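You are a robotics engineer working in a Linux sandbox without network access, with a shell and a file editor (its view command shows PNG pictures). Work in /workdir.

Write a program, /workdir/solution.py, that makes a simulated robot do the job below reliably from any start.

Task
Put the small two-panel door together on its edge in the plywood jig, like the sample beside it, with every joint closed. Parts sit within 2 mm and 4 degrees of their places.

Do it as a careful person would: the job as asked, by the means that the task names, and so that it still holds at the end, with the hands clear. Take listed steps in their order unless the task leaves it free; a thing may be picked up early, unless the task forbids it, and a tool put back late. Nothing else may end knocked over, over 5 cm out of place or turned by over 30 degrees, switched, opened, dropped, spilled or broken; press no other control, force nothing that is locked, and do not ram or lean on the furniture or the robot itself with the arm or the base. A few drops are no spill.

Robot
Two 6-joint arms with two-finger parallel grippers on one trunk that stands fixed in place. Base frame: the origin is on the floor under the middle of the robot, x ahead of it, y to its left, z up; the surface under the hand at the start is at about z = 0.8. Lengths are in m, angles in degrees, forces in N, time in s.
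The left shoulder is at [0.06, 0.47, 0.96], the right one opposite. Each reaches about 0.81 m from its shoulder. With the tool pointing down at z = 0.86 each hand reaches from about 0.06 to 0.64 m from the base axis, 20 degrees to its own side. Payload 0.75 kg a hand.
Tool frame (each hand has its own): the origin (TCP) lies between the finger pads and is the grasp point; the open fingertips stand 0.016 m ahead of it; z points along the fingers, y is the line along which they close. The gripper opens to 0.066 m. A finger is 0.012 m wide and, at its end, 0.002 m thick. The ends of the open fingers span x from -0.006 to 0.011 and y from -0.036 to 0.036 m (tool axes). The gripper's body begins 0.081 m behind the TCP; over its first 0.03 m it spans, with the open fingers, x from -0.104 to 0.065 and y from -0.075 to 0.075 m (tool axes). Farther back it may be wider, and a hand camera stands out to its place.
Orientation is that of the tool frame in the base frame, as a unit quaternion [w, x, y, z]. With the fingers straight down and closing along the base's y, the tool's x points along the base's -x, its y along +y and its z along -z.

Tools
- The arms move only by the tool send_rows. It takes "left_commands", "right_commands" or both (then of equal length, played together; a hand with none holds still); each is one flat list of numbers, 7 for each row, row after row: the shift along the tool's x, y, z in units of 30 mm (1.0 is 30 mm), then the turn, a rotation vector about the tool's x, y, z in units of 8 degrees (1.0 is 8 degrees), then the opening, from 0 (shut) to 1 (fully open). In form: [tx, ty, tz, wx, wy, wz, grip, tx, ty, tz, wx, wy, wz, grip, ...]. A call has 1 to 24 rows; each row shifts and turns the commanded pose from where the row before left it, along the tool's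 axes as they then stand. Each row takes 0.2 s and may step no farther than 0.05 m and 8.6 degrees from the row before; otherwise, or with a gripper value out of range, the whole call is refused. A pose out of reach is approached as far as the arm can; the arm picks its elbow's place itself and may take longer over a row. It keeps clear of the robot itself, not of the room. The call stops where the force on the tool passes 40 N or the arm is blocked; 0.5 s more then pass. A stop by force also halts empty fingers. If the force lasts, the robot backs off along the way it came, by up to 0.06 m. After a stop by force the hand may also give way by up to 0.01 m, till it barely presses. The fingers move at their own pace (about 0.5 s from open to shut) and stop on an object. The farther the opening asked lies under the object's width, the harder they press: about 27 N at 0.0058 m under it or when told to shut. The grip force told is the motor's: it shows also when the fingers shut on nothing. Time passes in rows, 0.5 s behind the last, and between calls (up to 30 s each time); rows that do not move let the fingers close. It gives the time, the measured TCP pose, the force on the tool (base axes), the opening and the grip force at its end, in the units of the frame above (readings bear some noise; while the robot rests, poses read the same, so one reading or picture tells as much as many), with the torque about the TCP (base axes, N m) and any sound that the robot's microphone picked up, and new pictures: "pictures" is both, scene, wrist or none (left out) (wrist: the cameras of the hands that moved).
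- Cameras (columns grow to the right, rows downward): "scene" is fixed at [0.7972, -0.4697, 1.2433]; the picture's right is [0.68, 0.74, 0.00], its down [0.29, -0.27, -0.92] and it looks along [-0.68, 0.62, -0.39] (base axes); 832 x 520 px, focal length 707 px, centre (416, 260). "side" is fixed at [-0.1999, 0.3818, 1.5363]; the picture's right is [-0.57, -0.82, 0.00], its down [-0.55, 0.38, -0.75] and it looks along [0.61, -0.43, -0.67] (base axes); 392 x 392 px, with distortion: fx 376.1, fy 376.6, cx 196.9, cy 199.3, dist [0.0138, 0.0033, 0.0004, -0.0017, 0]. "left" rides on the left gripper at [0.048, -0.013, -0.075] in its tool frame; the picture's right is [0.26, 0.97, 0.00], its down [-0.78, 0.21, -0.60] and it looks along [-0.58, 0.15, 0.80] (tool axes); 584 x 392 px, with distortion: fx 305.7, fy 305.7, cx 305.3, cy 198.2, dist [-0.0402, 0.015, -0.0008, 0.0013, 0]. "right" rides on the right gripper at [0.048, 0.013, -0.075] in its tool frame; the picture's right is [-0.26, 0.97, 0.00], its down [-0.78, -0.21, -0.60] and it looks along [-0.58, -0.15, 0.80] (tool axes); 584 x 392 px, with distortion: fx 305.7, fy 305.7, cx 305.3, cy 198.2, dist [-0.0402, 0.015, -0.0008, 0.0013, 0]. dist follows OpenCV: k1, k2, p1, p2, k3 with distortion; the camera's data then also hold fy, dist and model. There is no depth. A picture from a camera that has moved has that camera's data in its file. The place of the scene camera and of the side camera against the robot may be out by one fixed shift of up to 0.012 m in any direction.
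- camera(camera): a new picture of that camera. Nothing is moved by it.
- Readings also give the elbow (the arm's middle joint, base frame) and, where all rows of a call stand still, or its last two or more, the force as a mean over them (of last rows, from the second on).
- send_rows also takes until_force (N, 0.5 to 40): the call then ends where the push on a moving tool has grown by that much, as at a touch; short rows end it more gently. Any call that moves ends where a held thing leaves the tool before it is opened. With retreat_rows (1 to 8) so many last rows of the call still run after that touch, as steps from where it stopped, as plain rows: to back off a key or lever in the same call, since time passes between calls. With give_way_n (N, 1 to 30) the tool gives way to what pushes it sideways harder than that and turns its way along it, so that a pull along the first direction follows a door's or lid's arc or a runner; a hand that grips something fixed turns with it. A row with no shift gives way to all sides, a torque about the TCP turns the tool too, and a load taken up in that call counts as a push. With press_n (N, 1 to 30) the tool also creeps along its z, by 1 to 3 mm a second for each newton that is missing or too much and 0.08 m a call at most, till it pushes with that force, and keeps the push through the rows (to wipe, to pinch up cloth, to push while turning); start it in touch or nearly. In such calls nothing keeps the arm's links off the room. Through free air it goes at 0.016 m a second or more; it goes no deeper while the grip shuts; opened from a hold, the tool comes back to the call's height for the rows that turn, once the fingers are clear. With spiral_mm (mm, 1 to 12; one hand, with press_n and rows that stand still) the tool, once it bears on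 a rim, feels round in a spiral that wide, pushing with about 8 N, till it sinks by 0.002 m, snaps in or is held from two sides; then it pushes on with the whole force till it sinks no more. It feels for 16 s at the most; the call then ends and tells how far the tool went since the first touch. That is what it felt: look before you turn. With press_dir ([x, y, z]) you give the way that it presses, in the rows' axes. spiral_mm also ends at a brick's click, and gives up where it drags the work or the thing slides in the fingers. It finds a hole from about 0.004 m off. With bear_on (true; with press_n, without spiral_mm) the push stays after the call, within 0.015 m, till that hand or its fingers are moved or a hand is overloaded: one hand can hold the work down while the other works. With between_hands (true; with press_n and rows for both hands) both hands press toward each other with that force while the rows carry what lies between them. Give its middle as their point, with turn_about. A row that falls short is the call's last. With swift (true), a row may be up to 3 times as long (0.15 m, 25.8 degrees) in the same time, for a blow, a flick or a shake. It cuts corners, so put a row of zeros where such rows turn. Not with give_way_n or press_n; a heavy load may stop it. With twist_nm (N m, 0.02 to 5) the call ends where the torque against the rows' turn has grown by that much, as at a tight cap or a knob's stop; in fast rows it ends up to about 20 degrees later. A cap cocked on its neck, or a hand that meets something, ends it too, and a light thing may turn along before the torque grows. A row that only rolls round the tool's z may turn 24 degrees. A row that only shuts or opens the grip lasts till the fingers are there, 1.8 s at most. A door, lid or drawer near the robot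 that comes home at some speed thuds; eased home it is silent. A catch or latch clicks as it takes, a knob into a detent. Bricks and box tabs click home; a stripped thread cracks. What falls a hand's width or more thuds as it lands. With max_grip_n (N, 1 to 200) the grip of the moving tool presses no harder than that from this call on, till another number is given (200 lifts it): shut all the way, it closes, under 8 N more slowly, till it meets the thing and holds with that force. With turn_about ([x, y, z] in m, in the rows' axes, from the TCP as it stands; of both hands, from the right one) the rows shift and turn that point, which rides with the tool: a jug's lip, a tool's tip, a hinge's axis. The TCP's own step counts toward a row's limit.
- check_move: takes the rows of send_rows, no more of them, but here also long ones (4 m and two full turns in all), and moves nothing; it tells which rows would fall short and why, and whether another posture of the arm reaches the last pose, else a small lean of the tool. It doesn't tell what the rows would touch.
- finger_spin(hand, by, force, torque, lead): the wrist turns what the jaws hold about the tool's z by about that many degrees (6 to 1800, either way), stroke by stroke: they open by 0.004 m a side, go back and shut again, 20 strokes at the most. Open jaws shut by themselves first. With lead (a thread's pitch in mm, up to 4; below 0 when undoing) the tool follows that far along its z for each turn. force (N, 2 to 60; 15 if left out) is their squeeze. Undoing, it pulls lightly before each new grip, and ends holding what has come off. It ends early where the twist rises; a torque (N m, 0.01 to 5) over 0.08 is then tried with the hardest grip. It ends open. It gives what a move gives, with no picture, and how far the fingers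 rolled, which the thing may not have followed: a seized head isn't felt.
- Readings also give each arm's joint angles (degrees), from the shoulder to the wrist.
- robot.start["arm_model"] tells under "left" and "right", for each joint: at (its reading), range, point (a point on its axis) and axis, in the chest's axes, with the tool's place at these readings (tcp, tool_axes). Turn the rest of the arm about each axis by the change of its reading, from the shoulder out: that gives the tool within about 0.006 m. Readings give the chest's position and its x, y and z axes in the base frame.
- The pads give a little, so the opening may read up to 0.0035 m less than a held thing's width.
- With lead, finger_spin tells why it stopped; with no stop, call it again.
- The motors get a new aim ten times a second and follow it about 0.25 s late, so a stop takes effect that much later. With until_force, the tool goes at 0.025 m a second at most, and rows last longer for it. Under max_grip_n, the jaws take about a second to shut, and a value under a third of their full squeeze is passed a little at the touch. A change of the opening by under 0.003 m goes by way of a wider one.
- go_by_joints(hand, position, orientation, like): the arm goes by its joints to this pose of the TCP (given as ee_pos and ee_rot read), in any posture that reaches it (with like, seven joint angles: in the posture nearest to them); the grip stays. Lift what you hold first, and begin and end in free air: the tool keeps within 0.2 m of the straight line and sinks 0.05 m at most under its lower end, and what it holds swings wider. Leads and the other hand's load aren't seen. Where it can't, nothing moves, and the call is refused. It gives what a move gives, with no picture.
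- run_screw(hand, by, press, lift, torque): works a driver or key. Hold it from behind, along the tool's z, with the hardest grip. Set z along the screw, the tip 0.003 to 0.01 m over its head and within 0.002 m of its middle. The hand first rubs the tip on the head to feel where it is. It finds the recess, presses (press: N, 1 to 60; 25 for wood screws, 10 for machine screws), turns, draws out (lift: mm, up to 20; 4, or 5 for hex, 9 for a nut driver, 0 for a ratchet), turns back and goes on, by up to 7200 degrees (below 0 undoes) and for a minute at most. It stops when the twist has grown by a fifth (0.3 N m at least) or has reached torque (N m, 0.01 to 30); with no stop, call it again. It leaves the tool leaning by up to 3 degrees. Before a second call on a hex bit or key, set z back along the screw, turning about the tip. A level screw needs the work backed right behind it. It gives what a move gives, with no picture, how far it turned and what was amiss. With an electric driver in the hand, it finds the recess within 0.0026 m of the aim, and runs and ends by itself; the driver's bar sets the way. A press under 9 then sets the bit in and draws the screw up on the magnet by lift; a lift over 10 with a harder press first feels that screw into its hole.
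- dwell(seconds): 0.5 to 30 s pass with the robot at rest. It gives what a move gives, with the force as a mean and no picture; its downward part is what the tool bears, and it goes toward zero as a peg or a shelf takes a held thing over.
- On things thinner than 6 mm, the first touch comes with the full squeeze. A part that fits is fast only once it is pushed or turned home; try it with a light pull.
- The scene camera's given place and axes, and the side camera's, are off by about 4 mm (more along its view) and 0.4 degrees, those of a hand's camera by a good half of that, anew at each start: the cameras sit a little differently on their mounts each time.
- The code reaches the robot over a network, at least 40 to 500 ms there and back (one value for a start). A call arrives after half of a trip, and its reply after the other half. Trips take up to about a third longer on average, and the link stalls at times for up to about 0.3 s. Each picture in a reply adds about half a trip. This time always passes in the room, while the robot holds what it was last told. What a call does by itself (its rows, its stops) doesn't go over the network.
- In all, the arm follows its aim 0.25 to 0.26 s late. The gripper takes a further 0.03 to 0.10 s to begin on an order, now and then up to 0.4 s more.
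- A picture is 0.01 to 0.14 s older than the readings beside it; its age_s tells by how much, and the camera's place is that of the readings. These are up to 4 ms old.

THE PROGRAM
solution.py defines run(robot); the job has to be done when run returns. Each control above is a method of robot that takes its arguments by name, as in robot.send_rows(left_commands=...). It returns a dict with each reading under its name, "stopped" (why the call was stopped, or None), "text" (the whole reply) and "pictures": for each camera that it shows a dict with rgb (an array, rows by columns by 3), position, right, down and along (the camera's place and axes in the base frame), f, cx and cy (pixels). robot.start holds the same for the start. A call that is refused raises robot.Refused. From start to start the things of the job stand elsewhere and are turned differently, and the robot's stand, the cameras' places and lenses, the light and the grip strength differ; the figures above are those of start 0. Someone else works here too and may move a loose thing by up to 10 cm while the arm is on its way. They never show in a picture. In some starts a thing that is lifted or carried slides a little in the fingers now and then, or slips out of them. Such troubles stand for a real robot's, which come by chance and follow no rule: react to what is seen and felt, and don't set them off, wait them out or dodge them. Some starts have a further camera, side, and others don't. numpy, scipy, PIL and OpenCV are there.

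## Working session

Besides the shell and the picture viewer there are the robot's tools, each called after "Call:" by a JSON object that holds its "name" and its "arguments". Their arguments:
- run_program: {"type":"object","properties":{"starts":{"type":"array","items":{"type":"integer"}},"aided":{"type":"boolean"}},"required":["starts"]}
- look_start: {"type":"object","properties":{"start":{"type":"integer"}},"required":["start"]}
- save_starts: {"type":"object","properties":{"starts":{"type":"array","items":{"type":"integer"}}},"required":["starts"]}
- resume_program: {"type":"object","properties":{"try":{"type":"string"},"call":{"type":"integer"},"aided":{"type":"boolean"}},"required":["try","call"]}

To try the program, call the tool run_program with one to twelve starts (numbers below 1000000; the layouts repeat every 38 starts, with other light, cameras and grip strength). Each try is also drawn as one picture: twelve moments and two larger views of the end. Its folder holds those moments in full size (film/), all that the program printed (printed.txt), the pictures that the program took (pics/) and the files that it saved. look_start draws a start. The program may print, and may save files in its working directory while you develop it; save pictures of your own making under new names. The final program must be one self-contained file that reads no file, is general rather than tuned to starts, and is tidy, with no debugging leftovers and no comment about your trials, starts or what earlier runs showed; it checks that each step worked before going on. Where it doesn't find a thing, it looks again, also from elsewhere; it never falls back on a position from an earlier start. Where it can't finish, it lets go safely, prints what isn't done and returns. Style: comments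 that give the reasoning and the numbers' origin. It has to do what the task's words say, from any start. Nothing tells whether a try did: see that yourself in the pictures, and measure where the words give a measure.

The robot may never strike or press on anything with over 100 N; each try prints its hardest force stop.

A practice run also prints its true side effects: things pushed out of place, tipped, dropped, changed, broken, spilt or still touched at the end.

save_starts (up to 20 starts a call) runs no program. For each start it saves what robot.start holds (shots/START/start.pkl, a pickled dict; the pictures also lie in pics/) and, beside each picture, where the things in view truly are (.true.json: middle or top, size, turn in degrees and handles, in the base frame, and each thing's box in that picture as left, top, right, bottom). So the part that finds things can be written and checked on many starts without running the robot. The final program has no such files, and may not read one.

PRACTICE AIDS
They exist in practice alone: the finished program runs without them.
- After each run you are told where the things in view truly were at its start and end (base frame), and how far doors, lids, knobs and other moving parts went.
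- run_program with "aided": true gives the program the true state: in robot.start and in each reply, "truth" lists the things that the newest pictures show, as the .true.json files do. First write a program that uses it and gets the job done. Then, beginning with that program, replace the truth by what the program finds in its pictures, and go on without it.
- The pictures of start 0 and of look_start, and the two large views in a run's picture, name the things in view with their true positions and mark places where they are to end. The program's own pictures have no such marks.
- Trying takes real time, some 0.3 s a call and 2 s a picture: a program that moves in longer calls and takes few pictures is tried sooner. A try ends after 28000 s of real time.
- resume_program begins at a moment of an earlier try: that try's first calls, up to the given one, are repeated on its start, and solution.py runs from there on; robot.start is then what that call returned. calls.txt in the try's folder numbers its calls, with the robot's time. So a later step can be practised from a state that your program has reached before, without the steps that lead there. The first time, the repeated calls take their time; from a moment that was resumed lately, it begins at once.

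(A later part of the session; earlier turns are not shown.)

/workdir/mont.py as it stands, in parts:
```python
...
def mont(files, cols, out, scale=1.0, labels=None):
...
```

Call:
{"name": "run_program", "arguments": {"starts": [324,325,326,327,328,329,330,331,332,333,334,335]}}

```text
start 324: the program ran to its end; ended at 502 s after 183 calls; force stops 0; side effects: none; picture: runs/033_start324/film.png
truly, at the start (base frame, m): door stile middle [0.324, -0.069, 0.817], turned -94.0 degrees; end rail middle [0.383, -0.38, 0.809], turned 70.0 degrees; end rail middle [0.323, -0.269, 0.826], turned 123.0 degrees; cross rail middle [0.244, -0.25, 0.809], turned -113.0 degrees; raised panel middle [0.282, 0.17, 0.861], turned -90.0 degrees; raised panel middle [0.338, 0.17, 0.861], turned -90.0 degrees; door stile middle [0.248, -0.047, 0.817], turned -100.0 degrees; sample door middle [0.445, 0.22, 0.897], turned -90.0 degrees; dyed maple slat middle [0.56, -0.595, 0.828], turned -89.0 degrees
truly, at the end (base frame, m): door stile middle [0.4, -0.08, 0.829], turned -90.0 degrees; end rail middle [0.4, -0.192, 0.897], turned 90.0 degrees; end rail middle [0.4, 0.033, 0.897], turned -90.0 degrees; cross rail middle [0.4, -0.079, 0.897], turned -90.0 degrees; raised panel middle [0.4, -0.024, 0.896], turned -90.0 degrees; raised panel middle [0.4, -0.135, 0.896], turned -90.0 degrees; door stile middle [0.4, -0.079, 0.964], turned -90.0 degrees; sample door middle [0.445, 0.22, 0.897], turned -90.0 degrees; dyed maple slat middle [0.56, -0.595, 0.828], turned -89.0 degrees
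The door is together.

start 325: the program ran to its end; ended at 594 s after 216 calls; force stops 0; side effects: none; picture: runs/033_start325/film.png
truly, at the start (base frame, m): door stile middle [0.373, 0.103, 0.817], turned -99.0 degrees; end rail middle [0.509, -0.021, 0.809], turned 1.0 degrees; end rail middle [0.372, -0.265, 0.809], turned -124.0 degrees; cross rail middle [0.429, -0.067, 0.837], turned -126.0 degrees; raised panel middle [0.332, 0.32, 0.861], turned -90.0 degrees; raised panel middle [0.388, 0.32, 0.861], turned -90.0 degrees; door stile middle [0.3, 0.067, 0.817], turned -97.0 degrees; sample door middle [0.495, 0.37, 0.897], turned -90.0 degrees
truly, at the end (base frame, m): door stile middle [0.45, 0.069, 0.829], turned -90.0 degrees; end rail middle [0.45, 0.182, 0.897], turned -90.0 degrees; end rail middle [0.45, -0.043, 0.897], turned 90.0 degrees; cross rail middle [0.45, 0.069, 0.897], turned -90.0 degrees; raised panel middle [0.45, 0.126, 0.896], turned -90.0 degrees; raised panel middle [0.45, 0.014, 0.896], turned -90.0 degrees; door stile middle [0.451, 0.069, 0.964], turned 90.0 degrees; sample door middle [0.495, 0.37, 0.897], turned -90.0 degrees; new maple spindle middle [0.42, -0.755, 0.851], turned -90.0 degrees
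The door is together.

start 326: the program ran to its end; ended at 486 s after 185 calls; force stops 0; side effects: none; picture: runs/033_start326/film.png
truly, at the start (base frame, m): door stile middle [0.368, -0.106, 0.817], turned -92.0 degrees; end rail middle [0.433, -0.217, 0.837], turned -165.0 degrees; end rail middle [0.445, -0.414, 0.809], turned -75.0 degrees; cross rail middle [0.515, -0.231, 0.809], turned 176.0 degrees; raised panel middle [0.332, 0.17, 0.861], turned -90.0 degrees; raised panel middle [0.388, 0.17, 0.861], turned -90.0 degrees; door stile middle [0.3, -0.074, 0.817], turned -88.0 degrees; sample door middle [0.495, 0.22, 0.897], turned -90.0 degrees; small pigeonhole drawer middle [0.79, -0.202, 0.857], turned -1.0 degrees; paper-wrapped board middle [0.752, 0.012, 0.815], turned -90.0 degrees
truly, at the end (base frame, m): door stile middle [0.45, -0.08, 0.829], turned 90.0 degrees; end rail middle [0.451, 0.032, 0.897], turned -90.0 degrees; end rail middle [0.451, -0.193, 0.897], turned 90.0 degrees; cross rail middle [0.451, -0.08, 0.897], turned -90.0 degrees; raised panel middle [0.451, -0.136, 0.896], turned -90.0 degrees; raised panel middle [0.451, -0.024, 0.896], turned -90.0 degrees; door stile middle [0.451, -0.08, 0.964], turned -90.0 degrees; sample door middle [0.495, 0.22, 0.897], turned -90.0 degrees
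The door is together.

start 327: the program ran to its end; ended at 794 s after 267 calls; force stops 0; side effects: none; picture: runs/033_start327/film.png
truly, at the start (base frame, m): door stile middle [0.402, 0.06, 0.817], turned -90.0 degrees; end rail middle [0.518, -0.2, 0.809], turned 26.0 degrees; end rail middle [0.391, -0.338, 0.809], turned 38.0 degrees; cross rail middle [0.407, -0.292, 0.817], turned 52.0 degrees; raised panel middle [0.332, 0.27, 0.861], turned -90.0 degrees; raised panel middle [0.388, 0.27, 0.861], turned -90.0 degrees; door stile middle [0.326, 0.024, 0.817], turned -94.0 degrees; sample door middle [0.495, 0.32, 0.897], turned -90.0 degrees; dyed maple slat middle [0.609, -0.495, 0.828], turned -90.0 degrees
truly, at the end (base frame, m): door stile middle [0.45, 0.019, 0.829], turned -90.0 degrees; end rail middle [0.45, 0.132, 0.897], turned -90.0 degrees; end rail middle [0.45, -0.093, 0.897], turned 90.0 degrees; cross rail middle [0.45, 0.019, 0.897], turned -90.0 degrees; raised panel middle [0.45, 0.075, 0.896], turned 90.0 degrees; raised panel middle [0.45, -0.037, 0.896], turned 90.0 degrees; door stile middle [0.451, 0.019, 0.964], turned -90.0 degrees; sample door middle [0.495, 0.32, 0.897], turned -90.0 degrees; new maple spindle middle [0.42, -0.805, 0.851], turned -90.0 degrees
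Setback: the stile has slipped out of the left hand.
Setback: the left arm was stopped (stopped in row 1 (left hand): the held thing left the tool; the commanded pose is now the measured one).
The door is together.

start 328: the program ran to its end; ended at 654 s after 207 calls; force stops 0; side effects: none; picture: runs/033_start328/film.png
truly, at the start (base frame, m): door stile middle [0.341, -0.017, 0.817], turned -94.0 degrees; end rail middle [0.466, -0.251, 0.809], turned -170.0 degrees; end rail middle [0.424, -0.334, 0.809], turned 95.0 degrees; cross rail middle [0.263, -0.35, 0.809], turned 21.0 degrees; raised panel middle [0.282, 0.22, 0.861], turned -90.0 degrees; raised panel middle [0.338, 0.22, 0.861], turned -90.0 degrees; door stile middle [0.239, -0.019, 0.817], turned -91.0 degrees; sample door middle [0.445, 0.27, 0.897], turned -90.0 degrees
truly, at the end (base frame, m): door stile middle [0.4, -0.03, 0.829], turned -90.0 degrees; end rail middle [0.4, 0.082, 0.897], turned -90.0 degrees; end rail middle [0.4, -0.143, 0.897], turned 90.0 degrees; cross rail middle [0.4, -0.03, 0.897], turned 90.0 degrees; raised panel middle [0.4, 0.026, 0.896], turned 90.0 degrees; raised panel middle [0.4, -0.086, 0.896], turned -90.0 degrees; door stile middle [0.401, -0.03, 0.964], turned -90.0 degrees; sample door middle [0.445, 0.27, 0.897], turned -90.0 degrees; dyed maple slat middle [0.56, -0.545, 0.828], turned -90.0 degrees
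Setback: no left rail is to be found.
The door is together.

start 329: the program ran to its end; ended at 645 s after 218 calls; force stops 0; side effects: none; picture: runs/033_start329/film.png
truly, at the start (base frame, m): door stile middle [0.33, -0.057, 0.817], turned -79.0 degrees; end rail middle [0.415, -0.412, 0.809], turned 119.0 degrees; end rail middle [0.423, -0.487, 0.809], turned 115.0 degrees; cross rail middle [0.501, -0.33, 0.836], turned -85.0 degrees; raised panel middle [0.282, 0.17, 0.861], turned -90.0 degrees; raised panel middle [0.338, 0.17, 0.861], turned -90.0 degrees; door stile middle [0.243, -0.072, 0.817], turned -95.0 degrees; sample door middle [0.445, 0.22, 0.897], turned -90.0 degrees; paper-wrapped board middle [0.702, 0.012, 0.815], turned -90.0 degrees; small pigeonhole drawer middle [0.75, 0.04, 0.857], turned -178.0 degrees; small pigeonhole drawer middle [0.74, -0.201, 0.857], turned -1.0 degrees
truly, at the end (base frame, m): door stile middle [0.4, -0.081, 0.829], turned 90.0 degrees; end rail middle [0.401, -0.193, 0.897], turned 90.0 degrees; end rail middle [0.4, 0.032, 0.897], turned -90.0 degrees; cross rail middle [0.401, -0.081, 0.897], turned -90.0 degrees; raised panel middle [0.401, -0.137, 0.896], turned -90.0 degrees; raised panel middle [0.401, -0.025, 0.896], turned 90.0 degrees; door stile middle [0.401, -0.08, 0.964], turned 90.0 degrees; sample door middle [0.445, 0.22, 0.897], turned -90.0 degrees; dyed maple slat middle [0.56, -0.595, 0.828], turned -90.0 degrees
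The door is together.

start 330: the program ran to its end; ended at 736 s after 239 calls; force stops 0; side effects: none; picture: runs/033_start330/film.png
truly, at the start (base frame, m): door stile middle [0.469, -0.128, 0.817], turned 91.0 degrees; end rail middle [0.31, -0.205, 0.809], turned 94.0 degrees; end rail middle [0.309, -0.373, 0.809], turned -83.0 degrees; cross rail middle [0.402, -0.426, 0.809], turned -32.0 degrees; raised panel middle [0.282, 0.22, 0.861], turned -90.0 degrees; raised panel middle [0.338, 0.22, 0.861], turned -90.0 degrees; door stile middle [0.337, 0.01, 0.817], turned -92.0 degrees; sample door middle [0.445, 0.27, 0.897], turned -90.0 degrees; small pigeonhole drawer middle [0.74, -0.152, 0.857], turned -1.0 degrees; paper-wrapped board middle [0.702, 0.062, 0.815], turned -90.0 degrees; dyed maple slat middle [0.559, -0.545, 0.828], turned -90.0 degrees; small pigeonhole drawer middle [0.75, 0.09, 0.857], turned -178.0 degrees
truly, at the end (base frame, m): door stile middle [0.4, -0.03, 0.829], turned 90.0 degrees; end rail middle [0.4, -0.142, 0.897], turned 90.0 degrees; end rail middle [0.4, 0.082, 0.897], turned -90.0 degrees; cross rail middle [0.4, -0.03, 0.897], turned -90.0 degrees; raised panel middle [0.4, 0.026, 0.896], turned -90.0 degrees; raised panel middle [0.4, -0.085, 0.896], turned 90.0 degrees; door stile middle [0.4, -0.03, 0.964], turned 90.0 degrees; sample door middle [0.445, 0.27, 0.897], turned -90.0 degrees; dyed maple slat middle [0.559, -0.545, 0.828], turned -90.0 degrees
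Setback: the rail is not where it was.
Setback: the right arm was stopped (stopped in row 9 (right hand): the held thing left the tool; the commanded pose is now the measured one).
The door is together.

start 331: the program ran to its end; ended at 596 s after 205 calls; force stops 0; side effects: none; picture: runs/033_start331/film.png
truly, at the start (base frame, m): door stile middle [0.318, -0.071, 0.817], turned -96.0 degrees; end rail middle [0.513, -0.298, 0.84], turned -94.0 degrees; end rail middle [0.29, -0.255, 0.809], turned -77.0 degrees; cross rail middle [0.41, -0.416, 0.809], turned -140.0 degrees; raised panel middle [0.282, 0.17, 0.861], turned -90.0 degrees; raised panel middle [0.338, 0.17, 0.861], turned -90.0 degrees; door stile middle [0.254, -0.068, 0.817], turned -83.0 degrees; sample door middle [0.445, 0.22, 0.897], turned -90.0 degrees; paper-wrapped board middle [0.702, 0.012, 0.815], turned -90.0 degrees; small pigeonhole drawer middle [0.75, 0.04, 0.857], turned -178.0 degrees
truly, at the end (base frame, m): door stile middle [0.4, -0.08, 0.829], turned -90.0 degrees; end rail middle [0.401, -0.193, 0.897], turned 90.0 degrees; end rail middle [0.4, 0.033, 0.897], turned -90.0 degrees; cross rail middle [0.401, -0.08, 0.897], turned -90.0 degrees; raised panel middle [0.401, -0.023, 0.896], turned -90.0 degrees; raised panel middle [0.401, -0.136, 0.896], turned -90.0 degrees; door stile middle [0.401, -0.08, 0.964], turned 90.0 degrees; sample door middle [0.445, 0.22, 0.897], turned -90.0 degrees; dyed maple slat middle [0.559, -0.595, 0.828], turned -90.0 degrees
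Setback: the right arm was stopped (stopped in row 9 (right hand): the held thing left the tool; the commanded pose is now the measured one).
The door is together.

start 332: the program ran to its end; ended at 575 s after 196 calls; force stops 0; side effects: none; picture: runs/033_start332/film.png
truly, at the start (base frame, m): door stile middle [0.399, 0.039, 0.817], turned 93.0 degrees; end rail middle [0.532, -0.051, 0.809], turned 1.0 degrees; end rail middle [0.412, -0.255, 0.809], turned 78.0 degrees; cross rail middle [0.287, -0.282, 0.809], turned 95.0 degrees; raised panel middle [0.332, 0.32, 0.861], turned -90.0 degrees; raised panel middle [0.388, 0.32, 0.861], turned -90.0 degrees; door stile middle [0.338, 0.007, 0.817], turned -95.0 degrees; sample door middle [0.495, 0.37, 0.897], turned -90.0 degrees
truly, at the end (base frame, m): door stile middle [0.45, 0.069, 0.829], turned 90.0 degrees; end rail middle [0.451, 0.182, 0.897], turned -90.0 degrees; end rail middle [0.451, -0.043, 0.897], turned 90.0 degrees; cross rail middle [0.451, 0.07, 0.897], turned 90.0 degrees; raised panel middle [0.451, 0.126, 0.896], turned -90.0 degrees; raised panel middle [0.451, 0.013, 0.896], turned 90.0 degrees; door stile middle [0.451, 0.069, 0.964], turned -90.0 degrees; sample door middle [0.495, 0.37, 0.897], turned -90.0 degrees; new maple spindle middle [0.42, -0.755, 0.851], turned -90.0 degrees
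The door is together.

start 333: the program ran to its end; ended at 801 s after 268 calls; force stops 0; side effects: none; picture: runs/033_start333/film.png
truly, at the start (base frame, m): door stile middle [0.431, -0.024, 0.817], turned -88.0 degrees; end rail middle [0.419, -0.176, 0.809], turned -127.0 degrees; end rail middle [0.454, -0.382, 0.809], turned 164.0 degrees; cross rail middle [0.348, -0.217, 0.809], turned 95.0 degrees; raised panel middle [0.382, 0.22, 0.861], turned -90.0 degrees; raised panel middle [0.438, 0.22, 0.861], turned -90.0 degrees; door stile middle [0.356, -0.035, 0.817], turned -94.0 degrees; sample door middle [0.545, 0.27, 0.897], turned -90.0 degrees
truly, at the end (base frame, m): door stile middle [0.5, -0.031, 0.829], turned -90.0 degrees; end rail middle [0.501, -0.143, 0.897], turned 90.0 degrees; end rail middle [0.5, 0.082, 0.897], turned -90.0 degrees; cross rail middle [0.501, -0.031, 0.897], turned -90.0 degrees; raised panel middle [0.501, -0.087, 0.896], turned -90.0 degrees; raised panel middle [0.501, 0.025, 0.896], turned -90.0 degrees; door stile middle [0.501, -0.031, 0.964], turned -90.0 degrees; sample door middle [0.545, 0.27, 0.897], turned -90.0 degrees
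Setback: the right arm was stopped (stopped in row 9 (right hand): the held thing left the tool; the commanded pose is now the measured one).
Setback: the panel did not come up as it should.
Setback: the panel did not come up as it should.
The door is together.

start 334: the program ran to its end; ended at 564 s after 205 calls; force stops 0; side effects: none; picture: runs/033_start334/film.png
truly, at the start (base frame, m): door stile middle [0.316, 0.014, 0.817], turned -87.0 degrees; end rail middle [0.316, -0.287, 0.809], turned 69.0 degrees; end rail middle [0.382, -0.19, 0.836], turned -10.0 degrees; cross rail middle [0.255, -0.106, 0.809], turned -177.0 degrees; raised panel middle [0.282, 0.27, 0.861], turned -90.0 degrees; raised panel middle [0.338, 0.27, 0.861], turned -90.0 degrees; door stile middle [0.234, 0.06, 0.817], turned -94.0 degrees; sample door middle [0.445, 0.32, 0.897], turned -90.0 degrees; small pigeonhole drawer middle [0.74, -0.102, 0.857], turned -1.0 degrees
truly, at the end (base frame, m): door stile middle [0.4, 0.019, 0.829], turned -90.0 degrees; end rail middle [0.401, 0.132, 0.897], turned -90.0 degrees; end rail middle [0.4, -0.093, 0.897], turned 90.0 degrees; cross rail middle [0.401, 0.019, 0.897], turned -90.0 degrees; raised panel middle [0.401, 0.076, 0.896], turned -90.0 degrees; raised panel middle [0.401, -0.037, 0.896], turned 90.0 degrees; door stile middle [0.401, 0.019, 0.964], turned 90.0 degrees; sample door middle [0.445, 0.32, 0.897], turned -90.0 degrees; dyed maple slat middle [0.559, -0.495, 0.828], turned -90.0 degrees; new maple spindle middle [0.37, -0.805, 0.851], turned -90.0 degrees
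The door is together.

start 335: the program ran to its end; ended at 810 s after 243 calls; force stops 0; side effects: none; picture: runs/033_start335/film.png
truly, at the start (base frame, m): door stile middle [0.383, 0.014, 0.817], turned -77.0 degrees; end rail middle [0.508, 0.07, 0.809], turned -176.0 degrees; end rail middle [0.392, -0.303, 0.809], turned 79.0 degrees; cross rail middle [0.466, -0.273, 0.816], turned -168.0 degrees; raised panel middle [0.332, 0.32, 0.861], turned -90.0 degrees; raised panel middle [0.388, 0.32, 0.861], turned -90.0 degrees; door stile middle [0.31, 0.0, 0.817], turned -92.0 degrees; sample door middle [0.495, 0.37, 0.897], turned -90.0 degrees
truly, at the end (base frame, m): door stile middle [0.45, 0.07, 0.829], turned -90.0 degrees; end rail middle [0.451, 0.183, 0.897], turned -90.0 degrees; end rail middle [0.451, -0.043, 0.897], turned 90.0 degrees; cross rail middle [0.451, 0.07, 0.897], turned 90.0 degrees; raised panel middle [0.451, 0.126, 0.896], turned 90.0 degrees; raised panel middle [0.451, 0.014, 0.896], turned 90.0 degrees; door stile middle [0.451, 0.07, 0.964], turned -90.0 degrees; sample door middle [0.495, 0.37, 0.897], turned -90.0 degrees; new maple spindle middle [0.42, -0.755, 0.851], turned -90.0 degrees
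Setback: the rail has slipped out of the left hand.
Setback: the left arm was stopped (stopped in row 1 (left hand): the held thing left the tool; the commanded pose is now the measured one).
Setback: the rail is not where it was.
The door is together.
```

View /workdir/runs/033_start333/film.png

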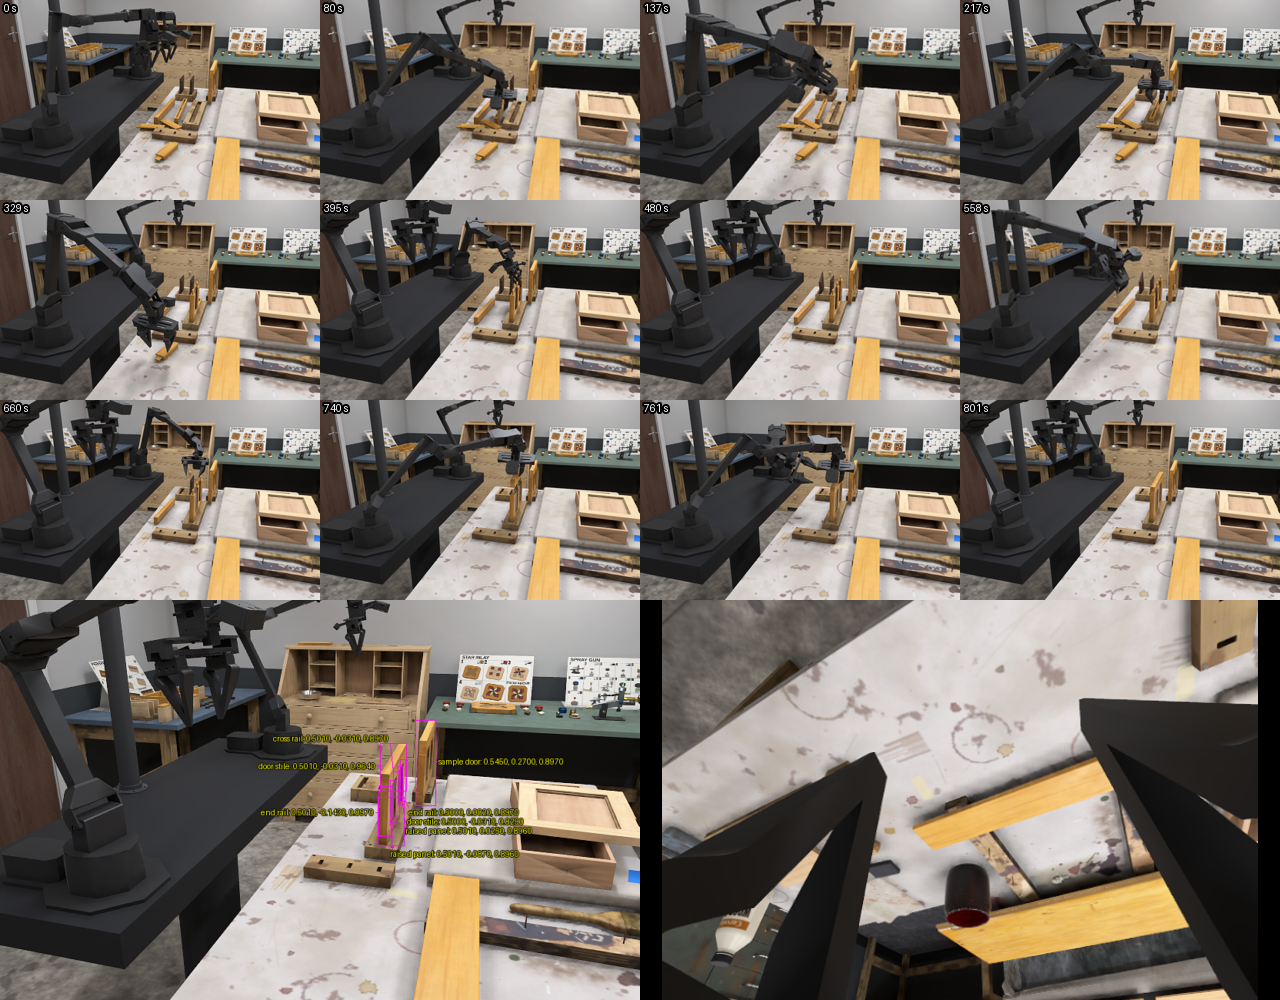

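```bash
cd /workdir; cat mont.py; ls runs/033_start333/pics | grep png | tr '\n' ' '; sed -n '130,215p' runs/033_start333/calls.txt | tr '\n' ';'
```

```text
import sys, cv2, numpy as np
def mont(files, cols, out, scale=1.0, labels=None):
    ims=[cv2.imread(f) if isinstance(f,str) else f for f in files]
    h=max(i.shape[0] for i in ims); w=max(i.shape[1] for i in ims)
    rows=(len(ims)+cols-1)//cols
    M=np.zeros((rows*h,cols*w,3),np.uint8)
    for k,i in enumerate(ims):
        M[(k//cols)*h:(k//cols)*h+i.shape[0],(k%cols)*w:(k%cols)*w+i.shape[1]]=i
        if labels: cv2.putText(M,str(labels[k]),((k%cols)*w+5,(k//cols)*h+22),0,0.7,(0,255,0),2)
    if scale!=1: M=cv2.resize(M,None,fx=scale,fy=scale,interpolation=cv2.INTER_AREA if scale<1 else cv2.INTER_CUBIC)
    cv2.imwrite(out,M)
000_left.png 000_right.png 000_scene.png 000_side.png 004_left.png 006_left.png 009_left.png 010_left.png 014_right.png 015_right.png 017_right.png 019_right.png 020_right.png 023_scene.png 026_right.png 026_scene.png 032_right.png 032_scene.png 036_left.png 037_left.png 040_left.png 044_left.png 048_right.png 050_right.png 051_right.png 053_right.png 055_right.png 058_scene.png 061_right.png 061_scene.png 065_right.png 065_scene.png 067_right.png 067_scene.png 079_right.png 079_scene.png 081_right.png 081_scene.png 086_right.png 086_scene.png 089_right.png 089_scene.png 090_right.png 090_scene.png 094_right.png 094_scene.png 097_right.png 097_scene.png 099_left.png 099_right.png 099_scene.png 104_left.png 104_right.png 104_scene.png 107_left.png 107_right.png 107_scene.png 110_right.png 110_scene.png 114_right.png 114_scene.png 117_right.png 117_scene.png 121_right.png 121_scene.png 124_right.png 124_scene.png 126_right.png 126_scene.png 130_right.png 130_scene.png 131_right.png 131_scene.png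 134_left.png 134_scene.png 141_left.png 141_scene.png 145_left.png 145_scene.png 151_left.png 151_scene.png 154_left.png 154_scene.png 155_left.png 155_scene.png 160_left.png 160_scene.png 165_left.png 166_left.png 167_left.png 169_left.png 172_right.png 173_right.png 174_right.png 176_right.png 177_right.png 179_scene.png 181_right.png 181_scene.png 185_right.png 185_scene.png 195_left.png 197_left.png 198_left.png 199_left.png 202_right.png 203_right.png 205_right.png 206_right.png 207_right.png 210_scene.png 212_right.png 212_scene.png 216_right.png 216_scene.png 220_left.png 220_right.png 220_scene.png 234_left.png 234_right.png 234_scene.png 238_left.png 238_scene.png 242_left.png 242_scene.png 246_left.png 246_right.png 246_scene.png 263_left.png 263_right.png 263_scene.png 266_right.png 266_scene.png 270_right.png 270_scene.png 272_right.png 272_scene.png 275_left.png 275_right.png 275_scene.png 282_left.png 282_right.png 282_scene.png 285_left.png 285_right.png 285_scene.png 289_left.png 291_right.png 293_scene.png 130 395.1 s send_rows;131 397.0 s send_rows;132 399.6 s send_rows;133 400.5 s send_rows;134 409.6 s send_rows;135 411.4 s send_rows;136 414.1 s send_rows;137 415.5 s send_rows;138 416.8 s send_rows;139 419.2 s send_rows;140 421.4 s send_rows;141 422.7 s send_rows;142 425.4 s send_rows;143 430.4 s send_rows;144 435.6 s send_rows;145 439.7 s send_rows;146 443.2 s send_rows;147 448.9 s send_rows;148 453.0 s send_rows;149 456.9 s send_rows;150 461.4 s send_rows;151 465.5 s send_rows;152 469.4 s send_rows;153 472.6 s send_rows;154 475.8 s send_rows;155 480.2 s send_rows;156 480.4 s camera;157 491.0 s send_rows;158 494.8 s send_rows;159 496.6 s send_rows;160 499.2 s send_rows;161 500.5 s send_rows;162 502.9 s send_rows;163 505.1 s send_rows;164 506.8 s send_rows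;165 508.5 s send_rows;166 510.1 s send_rows;167 511.4 s send_rows;168 514.1 s send_rows;169 516.8 s send_rows;170 520.6 s send_rows;171 524.5 s send_rows;172 530.0 s send_rows;173 533.1 s send_rows;174 537.9 s send_rows;175 542.2 s send_rows;176 545.9 s send_rows;177 549.4 s send_rows;178 554.4 s send_rows;179 558.3 s send_rows;180 563.6 s send_rows;181 566.9 s send_rows;182 570.8 s send_rows;183 574.8 s send_rows;184 578.5 s send_rows;185 578.6 s camera;186 587.5 s send_rows;187 591.6 s send_rows;188 593.4 s send_rows;189 596.1 s send_rows;190 597.3 s send_rows;191 600.0 s send_rows;192 605.4 s send_rows;193 609.4 s send_rows;194 612.9 s send_rows;195 613.7 s send_rows;196 616.9 s send_rows;197 618.9 s send_rows;198 621.0 s send_rows;199 622.7 s send_rows;200 624.1 s send_rows;201 626.0 s send_rows;202 628.3 s send_rows;203 630.5 s send_rows;204 632.8 s send_rows;205 635.1 s send_rows;206 637.1 s send_rows;207 638.4 s send_rows;208 641.3 s send_rows;209 642.1 s send_rows;210 648.0 s send_rows;211 652.9 s send_rows;212 656.5 s send_rows;213 659.9 s send_rows;214 661.6 s send_rows;215 664.3 s send_rows;
```

```bash
cd /workdir; python - <<'EOF'
from mont import mont
d='runs/033_start333/pics/'
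n=['155_left','160_left','165_left','181_right','185_right','195_left','212_right','216_right','220_right']
mont([d+k+'.png' for k in n],3,'v/a.png',0.85,n)
EOF
```

```text
(no output)
```

View /workdir/v/a.png

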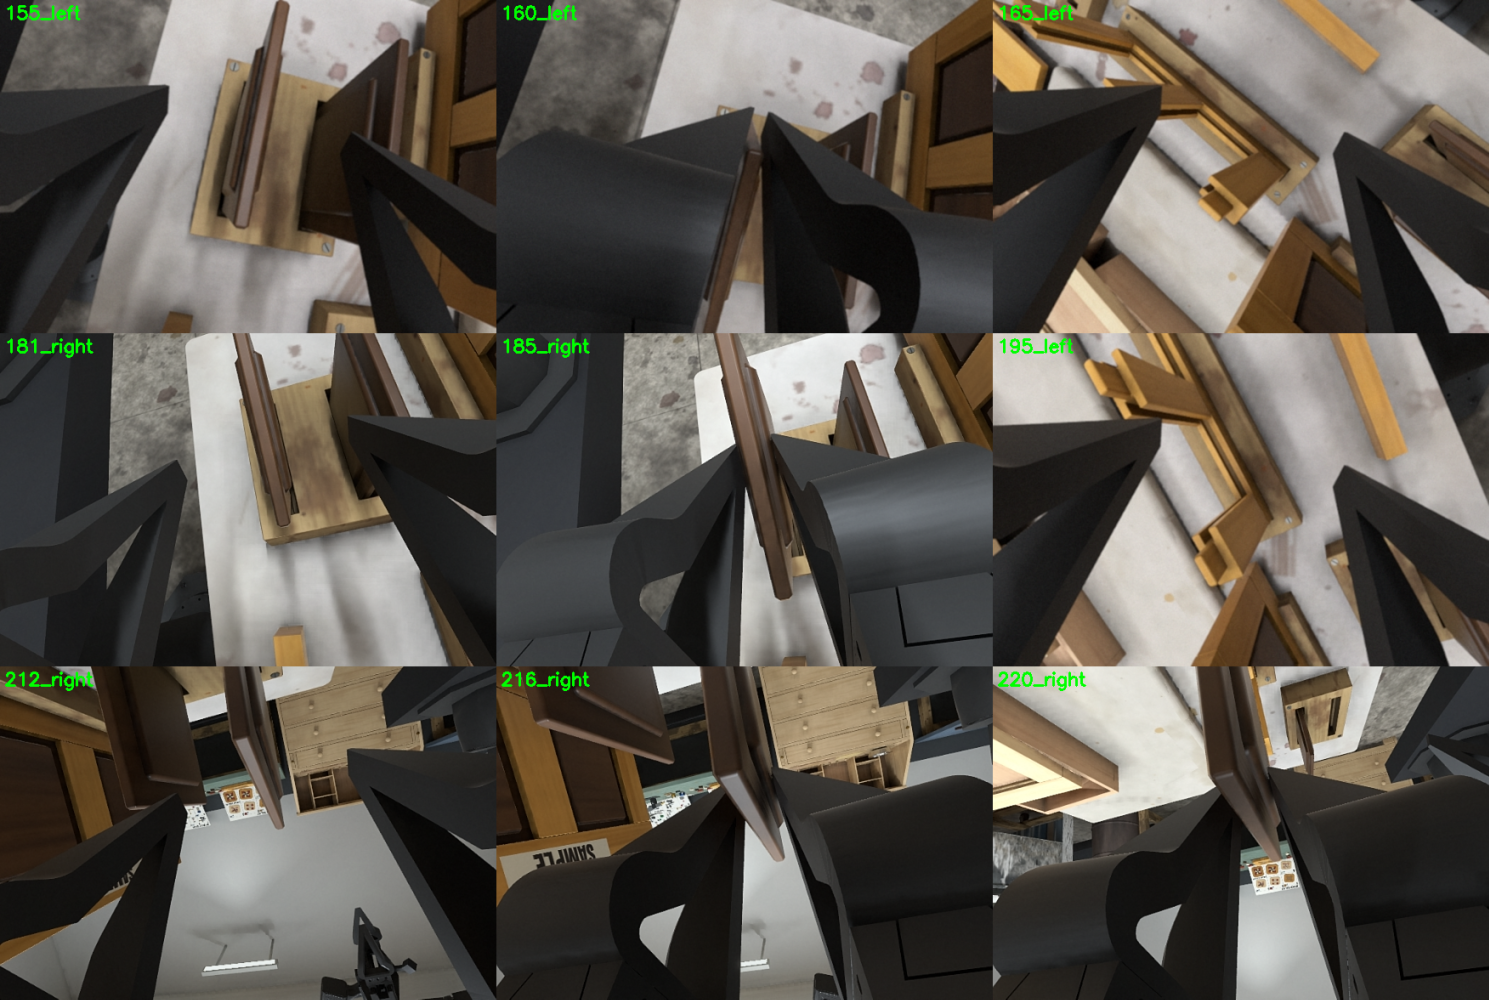

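```bash
cd /workdir; ls runs/032_start322/pics | grep png | tr '\n' ' ' | sed 's/.png//g'; echo; ls runs/033_start328/pics | grep png | tr '\n' ' '| sed 's/.png//g'
```

```text
000_left 000_right 000_scene 000_side 004_left 006_left 007_left 009_left 013_right 015_right 016_right 018_right 019_right 022_scene 025_right 025_scene 029_left 031_left 034_left 035_left 040_right 041_right 043_right 044_right 046_right 047_right 050_scene 053_right 053_scene 057_right 057_scene 059_right 059_scene 066_right 066_scene 069_right 069_scene 072_right 072_scene 077_right 077_scene 079_right 079_scene 083_right 083_scene 086_right 086_scene 088_right 088_scene 092_right 092_scene 095_right 095_scene 099_right 099_scene 102_right 102_scene 104_right 104_scene 108_right 108_scene 111_right 111_scene 115_right 115_scene 118_right 118_scene 121_left 121_scene 125_left 125_scene 129_left 129_right 129_scene 146_left 146_right 146_scene 149_left 149_scene 153_left 153_scene 157_right 157_scene 163_right 163_scene 171_right 171_scene 176_left 176_right 176_scene 192_left 192_right 192_scene 196_left 197_left 198_left 199_left 203_right 204_right 205_right 206_right 207_right 210_scene 212_right 212_scene 216_right 216_scene 218_right 218_scene 221_left 221_right 221_scene 226_left 226_right 226_scene 229_left 229_right 229_scene 234_left 236_right 239_scene 
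000_left 000_right 000_scene 000_side 004_left 006_left 007_left 010_left 015_right 016_right 018_right 020_right 021_right 025_scene 026_left 028_left 029_left 031_left 035_right 037_right 038_right 040_right 043_scene 046_right 046_scene 050_right 050_scene 052_right 052_scene 058_right 058_scene 061_right 061_scene 063_right 063_scene 067_right 067_scene 068_right 068_scene 069_right 069_scene 071_right 071_scene 075_right 075_scene 078_right 078_scene 080_right 080_scene 084_right 084_scene 086_right 086_scene 090_right 090_scene 093_right 093_scene 096_left 097_left 099_left 100_left 104_right 105_right 106_right 107_right 109_right 111_scene 112_right 112_scene 117_right 117_scene 119_right 119_scene 121_right 121_scene 124_right 124_scene 128_right 128_scene 131_right 131_scene 134_left 134_scene 138_left 138_scene 143_left 143_right 143_scene 161_left 161_right 161_scene 165_left 165_scene 169_left 169_scene 172_right 172_scene 180_right 180_scene 185_left 185_right 185_scene 197_left 197_right 197_scene 201_right 201_scene 205_right 205_scene 207_right 207_scene 210_left 210_right 210_scene 217_left 217_right 217_scene 220_left 220_right 220_scene 224_left 226_right 229_scene 
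```

Call:
{"name": "run_program", "arguments": {"starts": [336,337,340,344,345,346,353,357,365,370,373,375]}}

```text
start 336: the program ran to its end; ended at 667 s after 210 calls; force stops 0; side effects: none; picture: runs/034_start336/film.png
truly, at the start (base frame, m): door stile middle [0.388, -0.114, 0.817], turned -85.0 degrees; end rail middle [0.287, -0.227, 0.809], turned 53.0 degrees; end rail middle [0.508, -0.166, 0.809], turned 2.0 degrees; cross rail middle [0.499, -0.383, 0.809], turned -89.0 degrees; raised panel middle [0.332, 0.17, 0.861], turned -90.0 degrees; raised panel middle [0.388, 0.17, 0.861], turned -90.0 degrees; door stile middle [0.315, -0.109, 0.817], turned -77.0 degrees; sample door middle [0.495, 0.22, 0.897], turned -90.0 degrees; small pigeonhole drawer middle [0.79, -0.202, 0.857], turned -1.0 degrees
truly, at the end (base frame, m): door stile middle [0.45, -0.08, 0.829], turned -90.0 degrees; end rail middle [0.45, 0.033, 0.897], turned -90.0 degrees; end rail middle [0.45, -0.193, 0.897], turned 90.0 degrees; cross rail middle [0.45, -0.08, 0.897], turned -90.0 degrees; raised panel middle [0.45, -0.136, 0.896], turned -90.0 degrees; raised panel middle [0.45, -0.024, 0.896], turned -90.0 degrees; door stile middle [0.45, -0.08, 0.964], turned -90.0 degrees; sample door middle [0.495, 0.22, 0.897], turned -90.0 degrees
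Setback: the panel has moved.
The door is together.

start 337: the program ran to its end; ended at 602 s after 204 calls; force stops 0; side effects: none; picture: runs/034_start337/film.png
truly, at the start (base frame, m): door stile middle [0.349, 0.005, 0.817], turned -92.0 degrees; end rail middle [0.457, -0.336, 0.809], turned 117.0 degrees; end rail middle [0.467, -0.218, 0.809], turned 179.0 degrees; cross rail middle [0.276, -0.196, 0.817], turned -85.0 degrees; raised panel middle [0.282, 0.22, 0.861], turned -90.0 degrees; raised panel middle [0.338, 0.22, 0.861], turned -90.0 degrees; door stile middle [0.275, -0.036, 0.817], turned -84.0 degrees; sample door middle [0.445, 0.27, 0.897], turned -90.0 degrees; small pigeonhole drawer middle [0.74, -0.152, 0.857], turned -1.0 degrees; dyed maple slat middle [0.559, -0.545, 0.828], turned -90.0 degrees
truly, at the end (base frame, m): door stile middle [0.4, -0.029, 0.829], turned 90.0 degrees; end rail middle [0.4, -0.142, 0.897], turned 90.0 degrees; end rail middle [0.401, 0.083, 0.897], turned -90.0 degrees; cross rail middle [0.401, -0.029, 0.897], turned 90.0 degrees; raised panel middle [0.401, 0.027, 0.896], turned 90.0 degrees; raised panel middle [0.401, -0.085, 0.896], turned -90.0 degrees; door stile middle [0.401, -0.029, 0.964], turned -90.0 degrees; sample door middle [0.445, 0.27, 0.897], turned -90.0 degrees; dyed maple slat middle [0.559, -0.545, 0.828], turned -90.0 degrees
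Setback: the panel did not come up as it should.
The door is together.

start 340: the program ran to its end; ended at 697 s after 239 calls; force stops 0; side effects: none; picture: runs/034_start340/film.png
truly, at the start (base frame, m): door stile middle [0.424, 0.006, 0.817], turned -81.0 degrees; end rail middle [0.432, -0.344, 0.809], turned 106.0 degrees; end rail middle [0.448, -0.212, 0.825], turned -149.0 degrees; cross rail middle [0.508, -0.168, 0.837], turned -13.0 degrees; raised panel middle [0.382, 0.22, 0.861], turned -90.0 degrees; raised panel middle [0.438, 0.22, 0.861], turned -90.0 degrees; door stile middle [0.345, -0.079, 0.817], turned -94.0 degrees; sample door middle [0.545, 0.27, 0.897], turned -90.0 degrees
truly, at the end (base frame, m): door stile middle [0.5, -0.031, 0.829], turned -90.0 degrees; end rail middle [0.5, -0.143, 0.897], turned 90.0 degrees; end rail middle [0.5, 0.082, 0.897], turned -90.0 degrees; cross rail middle [0.5, -0.03, 0.897], turned 90.0 degrees; raised panel middle [0.5, 0.025, 0.896], turned -90.0 degrees; raised panel middle [0.5, -0.086, 0.896], turned 90.0 degrees; door stile middle [0.5, -0.03, 0.964], turned -90.0 degrees; sample door middle [0.545, 0.27, 0.897], turned -90.0 degrees
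The door is together.

start 344: the program ran to its end; ended at 518 s after 197 calls; force stops 0; side effects: none; picture: runs/034_start344/film.png
truly, at the start (base frame, m): door stile middle [0.334, -0.155, 0.817], turned -100.0 degrees; end rail middle [0.337, -0.506, 0.809], turned 84.0 degrees; end rail middle [0.434, -0.157, 0.837], turned 94.0 degrees; cross rail middle [0.351, -0.44, 0.809], turned 94.0 degrees; raised panel middle [0.282, 0.12, 0.861], turned -90.0 degrees; raised panel middle [0.338, 0.12, 0.861], turned -90.0 degrees; door stile middle [0.236, -0.174, 0.817], turned -91.0 degrees; sample door middle [0.445, 0.17, 0.897], turned -90.0 degrees; small pigeonhole drawer middle [0.74, -0.252, 0.857], turned -1.0 degrees; paper-wrapped board middle [0.702, -0.038, 0.815], turned -90.0 degrees; dyed maple slat middle [0.559, -0.645, 0.828], turned -90.0 degrees; small pigeonhole drawer middle [0.75, -0.01, 0.857], turned -178.0 degrees
truly, at the end (base frame, m): door stile middle [0.4, -0.13, 0.829], turned -90.0 degrees; end rail middle [0.4, -0.242, 0.897], turned 90.0 degrees; end rail middle [0.4, -0.017, 0.897], turned -90.0 degrees; cross rail middle [0.4, -0.13, 0.897], turned 90.0 degrees; raised panel middle [0.4, -0.186, 0.896], turned -90.0 degrees; raised panel middle [0.4, -0.073, 0.896], turned -90.0 degrees; door stile middle [0.4, -0.13, 0.964], turned 90.0 degrees; dyed maple slat middle [0.559, -0.645, 0.828], turned -90.0 degrees
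The door is together.

start 345: the program ran to its end; ended at 526 s after 176 calls; force stops 0; side effects: none; picture: runs/034_start345/film.png
truly, at the start (base frame, m): door stile middle [0.321, -0.102, 0.817], turned -93.0 degrees; end rail middle [0.482, -0.307, 0.819], turned -163.0 degrees; end rail middle [0.242, -0.402, 0.809], turned 60.0 degrees; cross rail middle [0.424, -0.387, 0.809], turned 79.0 degrees; raised panel middle [0.282, 0.17, 0.861], turned -90.0 degrees; raised panel middle [0.338, 0.17, 0.861], turned -90.0 degrees; door stile middle [0.27, -0.042, 0.817], turned -95.0 degrees; sample door middle [0.445, 0.22, 0.897], turned -90.0 degrees; dyed maple slat middle [0.56, -0.595, 0.828], turned -89.0 degrees; paper-wrapped board middle [0.702, 0.012, 0.815], turned -90.0 degrees; small pigeonhole drawer middle [0.75, 0.04, 0.857], turned -178.0 degrees
truly, at the end (base frame, m): door stile middle [0.4, -0.079, 0.829], turned 90.0 degrees; end rail middle [0.4, 0.033, 0.897], turned -90.0 degrees; end rail middle [0.4, -0.192, 0.897], turned 90.0 degrees; cross rail middle [0.4, -0.079, 0.897], turned 90.0 degrees; raised panel middle [0.4, -0.023, 0.896], turned -90.0 degrees; raised panel middle [0.4, -0.135, 0.896], turned -90.0 degrees; door stile middle [0.4, -0.079, 0.964], turned 90.0 degrees; sample door middle [0.445, 0.22, 0.897], turned -90.0 degrees; dyed maple slat middle [0.56, -0.595, 0.828], turned -90.0 degrees
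The door is together.

start 346: the program ran to its end; ended at 585 s after 208 calls; force stops 0; side effects: none; picture: runs/034_start346/film.png
truly, at the start (base frame, m): door stile middle [0.316, -0.062, 0.817], turned 86.0 degrees; end rail middle [0.501, -0.333, 0.835], turned 90.0 degrees; end rail middle [0.358, -0.256, 0.809], turned -83.0 degrees; cross rail middle [0.251, -0.332, 0.809], turned 0.0 degrees; raised panel middle [0.282, 0.17, 0.861], turned -90.0 degrees; raised panel middle [0.338, 0.17, 0.861], turned -90.0 degrees; door stile middle [0.248, -0.091, 0.817], turned -83.0 degrees; sample door middle [0.445, 0.22, 0.897], turned -90.0 degrees
truly, at the end (base frame, m): door stile middle [0.4, -0.08, 0.829], turned 90.0 degrees; end rail middle [0.4, -0.193, 0.897], turned 90.0 degrees; end rail middle [0.4, 0.032, 0.897], turned -90.0 degrees; cross rail middle [0.4, -0.08, 0.897], turned 90.0 degrees; raised panel middle [0.4, -0.024, 0.896], turned -90.0 degrees; raised panel middle [0.4, -0.136, 0.896], turned -90.0 degrees; door stile middle [0.401, -0.08, 0.964], turned 90.0 degrees; sample door middle [0.445, 0.22, 0.897], turned -90.0 degrees; dyed maple slat middle [0.559, -0.595, 0.828], turned -90.0 degrees
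The door is together.

start 353: the program ran to its end; ended at 722 s after 238 calls; force stops 0; side effects: none; picture: runs/034_start353/film.png
truly, at the start (base frame, m): door stile middle [0.432, 0.056, 0.817], turned 86.0 degrees; end rail middle [0.563, 0.051, 0.809], turned -4.0 degrees; end rail middle [0.396, -0.285, 0.809], turned -60.0 degrees; cross rail middle [0.327, -0.114, 0.817], turned 37.0 degrees; raised panel middle [0.382, 0.32, 0.861], turned -90.0 degrees; raised panel middle [0.438, 0.32, 0.861], turned -90.0 degrees; door stile middle [0.347, 0.11, 0.817], turned -98.0 degrees; sample door middle [0.545, 0.37, 0.897], turned -90.0 degrees
truly, at the end (base frame, m): door stile middle [0.5, 0.069, 0.829], turned 90.0 degrees; end rail middle [0.5, -0.043, 0.897], turned 89.0 degrees; end rail middle [0.501, 0.182, 0.897], turned -90.0 degrees; cross rail middle [0.5, 0.069, 0.897], turned 90.0 degrees; raised panel middle [0.5, 0.125, 0.896], turned -90.0 degrees; raised panel middle [0.5, 0.013, 0.896], turned 90.0 degrees; door stile middle [0.501, 0.069, 0.964], turned 90.0 degrees; sample door middle [0.545, 0.37, 0.897], turned -90.0 degrees; new maple spindle middle [0.47, -0.755, 0.851], turned -90.0 degrees
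Setback: the right arm has no clear way.
The door is together.

start 357: the program ran to its end; ended at 740 s after 237 calls; force stops 0; side effects: none; picture: runs/034_start357/film.png
truly, at the start (base frame, m): door stile middle [0.343, 0.059, 0.817], turned -84.0 degrees; end rail middle [0.292, -0.294, 0.809], turned 105.0 degrees; end rail middle [0.472, 0.133, 0.815], turned -10.0 degrees; cross rail middle [0.461, 0.023, 0.809], turned -12.0 degrees; raised panel middle [0.282, 0.32, 0.861], turned -90.0 degrees; raised panel middle [0.338, 0.32, 0.861], turned -90.0 degrees; door stile middle [0.263, 0.114, 0.817], turned -78.0 degrees; sample door middle [0.445, 0.37, 0.897], turned -90.0 degrees; new maple spindle middle [0.37, -0.755, 0.851], turned -90.0 degrees; brass finial middle [0.4, -0.862, 0.927], turned -90.0 degrees; dyed maple slat middle [0.56, -0.445, 0.828], turned -89.0 degrees; maple spindle middle [0.4, -0.905, 0.861], turned -90.0 degrees; sanding block middle [0.535, -0.89, 0.815], turned -82.0 degrees; split spindle middle [0.4, -0.948, 0.861], turned -90.0 degrees; dye pot middle [0.766, -0.72, 0.86], turned -90.0 degrees; gallery base middle [0.4, -0.99, 0.862], turned -90.0 degrees
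truly, at the end (base frame, m): door stile middle [0.4, 0.07, 0.829], turned -90.0 degrees; end rail middle [0.401, 0.183, 0.897], turned -90.0 degrees; end rail middle [0.401, -0.042, 0.897], turned 90.0 degrees; cross rail middle [0.4, 0.07, 0.897], turned -90.0 degrees; raised panel middle [0.401, 0.126, 0.896], turned -90.0 degrees; raised panel middle [0.4, 0.014, 0.896], turned 90.0 degrees; door stile middle [0.401, 0.07, 0.965], turned -90.0 degrees; sample door middle [0.445, 0.37, 0.897], turned -90.0 degrees; new maple spindle middle [0.37, -0.755, 0.851], turned -90.0 degrees; brass finial middle [0.4, -0.862, 0.927], turned -90.0 degrees; dyed maple slat middle [0.56, -0.445, 0.828], turned -89.0 degrees
Setback: the rail has slipped out of the right hand.
Setback: the right arm was stopped (stopped in row 1 (right hand): the held thing left the tool; the commanded pose is now the measured one).
Setback: the left arm was stopped (stopped in row 12 (left hand): the held thing left the tool; the commanded pose is now the measured one).
The door is together.

start 365: the program ran to its end; ended at 730 s after 229 calls; force stops 0; side effects: none; picture: runs/034_start365/film.png
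truly, at the start (base frame, m): door stile middle [0.402, 0.06, 0.817], turned -90.0 degrees; end rail middle [0.518, -0.2, 0.809], turned 26.0 degrees; end rail middle [0.391, -0.338, 0.809], turned 38.0 degrees; cross rail middle [0.407, -0.292, 0.817], turned 52.0 degrees; raised panel middle [0.332, 0.27, 0.861], turned -90.0 degrees; raised panel middle [0.388, 0.27, 0.861], turned -90.0 degrees; door stile middle [0.326, 0.024, 0.817], turned -94.0 degrees; sample door middle [0.495, 0.32, 0.897], turned -90.0 degrees
truly, at the end (base frame, m): door stile middle [0.45, 0.019, 0.829], turned -90.0 degrees; end rail middle [0.45, -0.093, 0.897], turned 90.0 degrees; end rail middle [0.451, 0.132, 0.897], turned -90.0 degrees; cross rail middle [0.45, 0.02, 0.897], turned 90.0 degrees; raised panel middle [0.451, 0.076, 0.896], turned 90.0 degrees; raised panel middle [0.45, -0.036, 0.896], turned 90.0 degrees; door stile middle [0.451, 0.019, 0.964], turned -90.0 degrees; sample door middle [0.495, 0.32, 0.897], turned -90.0 degrees; new maple spindle middle [0.42, -0.805, 0.851], turned -90.0 degrees
The door is together.

start 370: the program ran to its end; ended at 769 s after 254 calls; force stops 0; side effects: none; picture: runs/034_start370/film.png
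truly, at the start (base frame, m): door stile middle [0.399, 0.039, 0.817], turned 93.0 degrees; end rail middle [0.532, -0.051, 0.809], turned 1.0 degrees; end rail middle [0.412, -0.256, 0.809], turned 78.0 degrees; cross rail middle [0.287, -0.282, 0.809], turned 95.0 degrees; raised panel middle [0.332, 0.32, 0.861], turned -90.0 degrees; raised panel middle [0.388, 0.32, 0.861], turned -90.0 degrees; door stile middle [0.338, 0.007, 0.817], turned -95.0 degrees; sample door middle [0.495, 0.37, 0.897], turned -90.0 degrees; paper-wrapped board middle [0.752, 0.162, 0.815], turned -90.0 degrees
truly, at the end (base frame, m): door stile middle [0.45, 0.069, 0.829], turned -90.0 degrees; end rail middle [0.45, -0.043, 0.897], turned 90.0 degrees; end rail middle [0.45, 0.182, 0.897], turned -90.0 degrees; cross rail middle [0.45, 0.07, 0.897], turned 90.0 degrees; raised panel middle [0.45, 0.125, 0.896], turned -90.0 degrees; raised panel middle [0.451, 0.013, 0.896], turned 90.0 degrees; door stile middle [0.45, 0.069, 0.964], turned -90.0 degrees; sample door middle [0.495, 0.37, 0.897], turned -90.0 degrees; new maple spindle middle [0.42, -0.755, 0.851], turned -90.0 degrees
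Setback: the panel did not come up as it should.
The door is together.

start 373: the program ran to its end; ended at 636 s after 202 calls; force stops 0; side effects: none; picture: runs/034_start373/film.png
truly, at the start (base frame, m): door stile middle [0.383, 0.014, 0.817], turned -77.0 degrees; end rail middle [0.508, 0.07, 0.809], turned -176.0 degrees; end rail middle [0.392, -0.303, 0.809], turned 79.0 degrees; cross rail middle [0.466, -0.273, 0.816], turned -168.0 degrees; raised panel middle [0.332, 0.32, 0.861], turned -90.0 degrees; raised panel middle [0.388, 0.32, 0.861], turned -90.0 degrees; door stile middle [0.31, 0.0, 0.817], turned -92.0 degrees; sample door middle [0.495, 0.37, 0.897], turned -90.0 degrees
truly, at the end (base frame, m): door stile middle [0.45, 0.07, 0.829], turned -90.0 degrees; end rail middle [0.45, 0.182, 0.897], turned -90.0 degrees; end rail middle [0.45, -0.043, 0.897], turned 90.0 degrees; cross rail middle [0.45, 0.07, 0.897], turned 90.0 degrees; raised panel middle [0.45, 0.125, 0.896], turned -90.0 degrees; raised panel middle [0.45, 0.013, 0.896], turned 90.0 degrees; door stile middle [0.45, 0.069, 0.964], turned -90.0 degrees; sample door middle [0.495, 0.37, 0.897], turned -90.0 degrees; new maple spindle middle [0.42, -0.755, 0.851], turned -90.0 degrees
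The door is together.

start 375: the program ran to its end; ended at 582 s after 194 calls; force stops 0; side effects: none; picture: runs/034_start375/film.png
truly, at the start (base frame, m): door stile middle [0.349, 0.005, 0.817], turned -92.0 degrees; end rail middle [0.457, -0.336, 0.809], turned 117.0 degrees; end rail middle [0.467, -0.218, 0.809], turned 179.0 degrees; cross rail middle [0.276, -0.196, 0.817], turned -85.0 degrees; raised panel middle [0.282, 0.22, 0.861], turned -90.0 degrees; raised panel middle [0.338, 0.22, 0.861], turned -90.0 degrees; door stile middle [0.275, -0.036, 0.817], turned -84.0 degrees; sample door middle [0.445, 0.27, 0.897], turned -90.0 degrees; small pigeonhole drawer middle [0.74, -0.151, 0.857], turned -1.0 degrees
truly, at the end (base frame, m): door stile middle [0.4, -0.029, 0.829], turned -90.0 degrees; end rail middle [0.401, -0.142, 0.897], turned 90.0 degrees; end rail middle [0.4, 0.083, 0.897], turned -90.0 degrees; cross rail middle [0.4, -0.029, 0.897], turned 90.0 degrees; raised panel middle [0.401, 0.027, 0.896], turned -90.0 degrees; raised panel middle [0.401, -0.085, 0.896], turned 90.0 degrees; door stile middle [0.4, -0.029, 0.964], turned -90.0 degrees; sample door middle [0.445, 0.27, 0.897], turned -90.0 degrees; dyed maple slat middle [0.56, -0.545, 0.828], turned -89.0 degrees
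The door is together.
```

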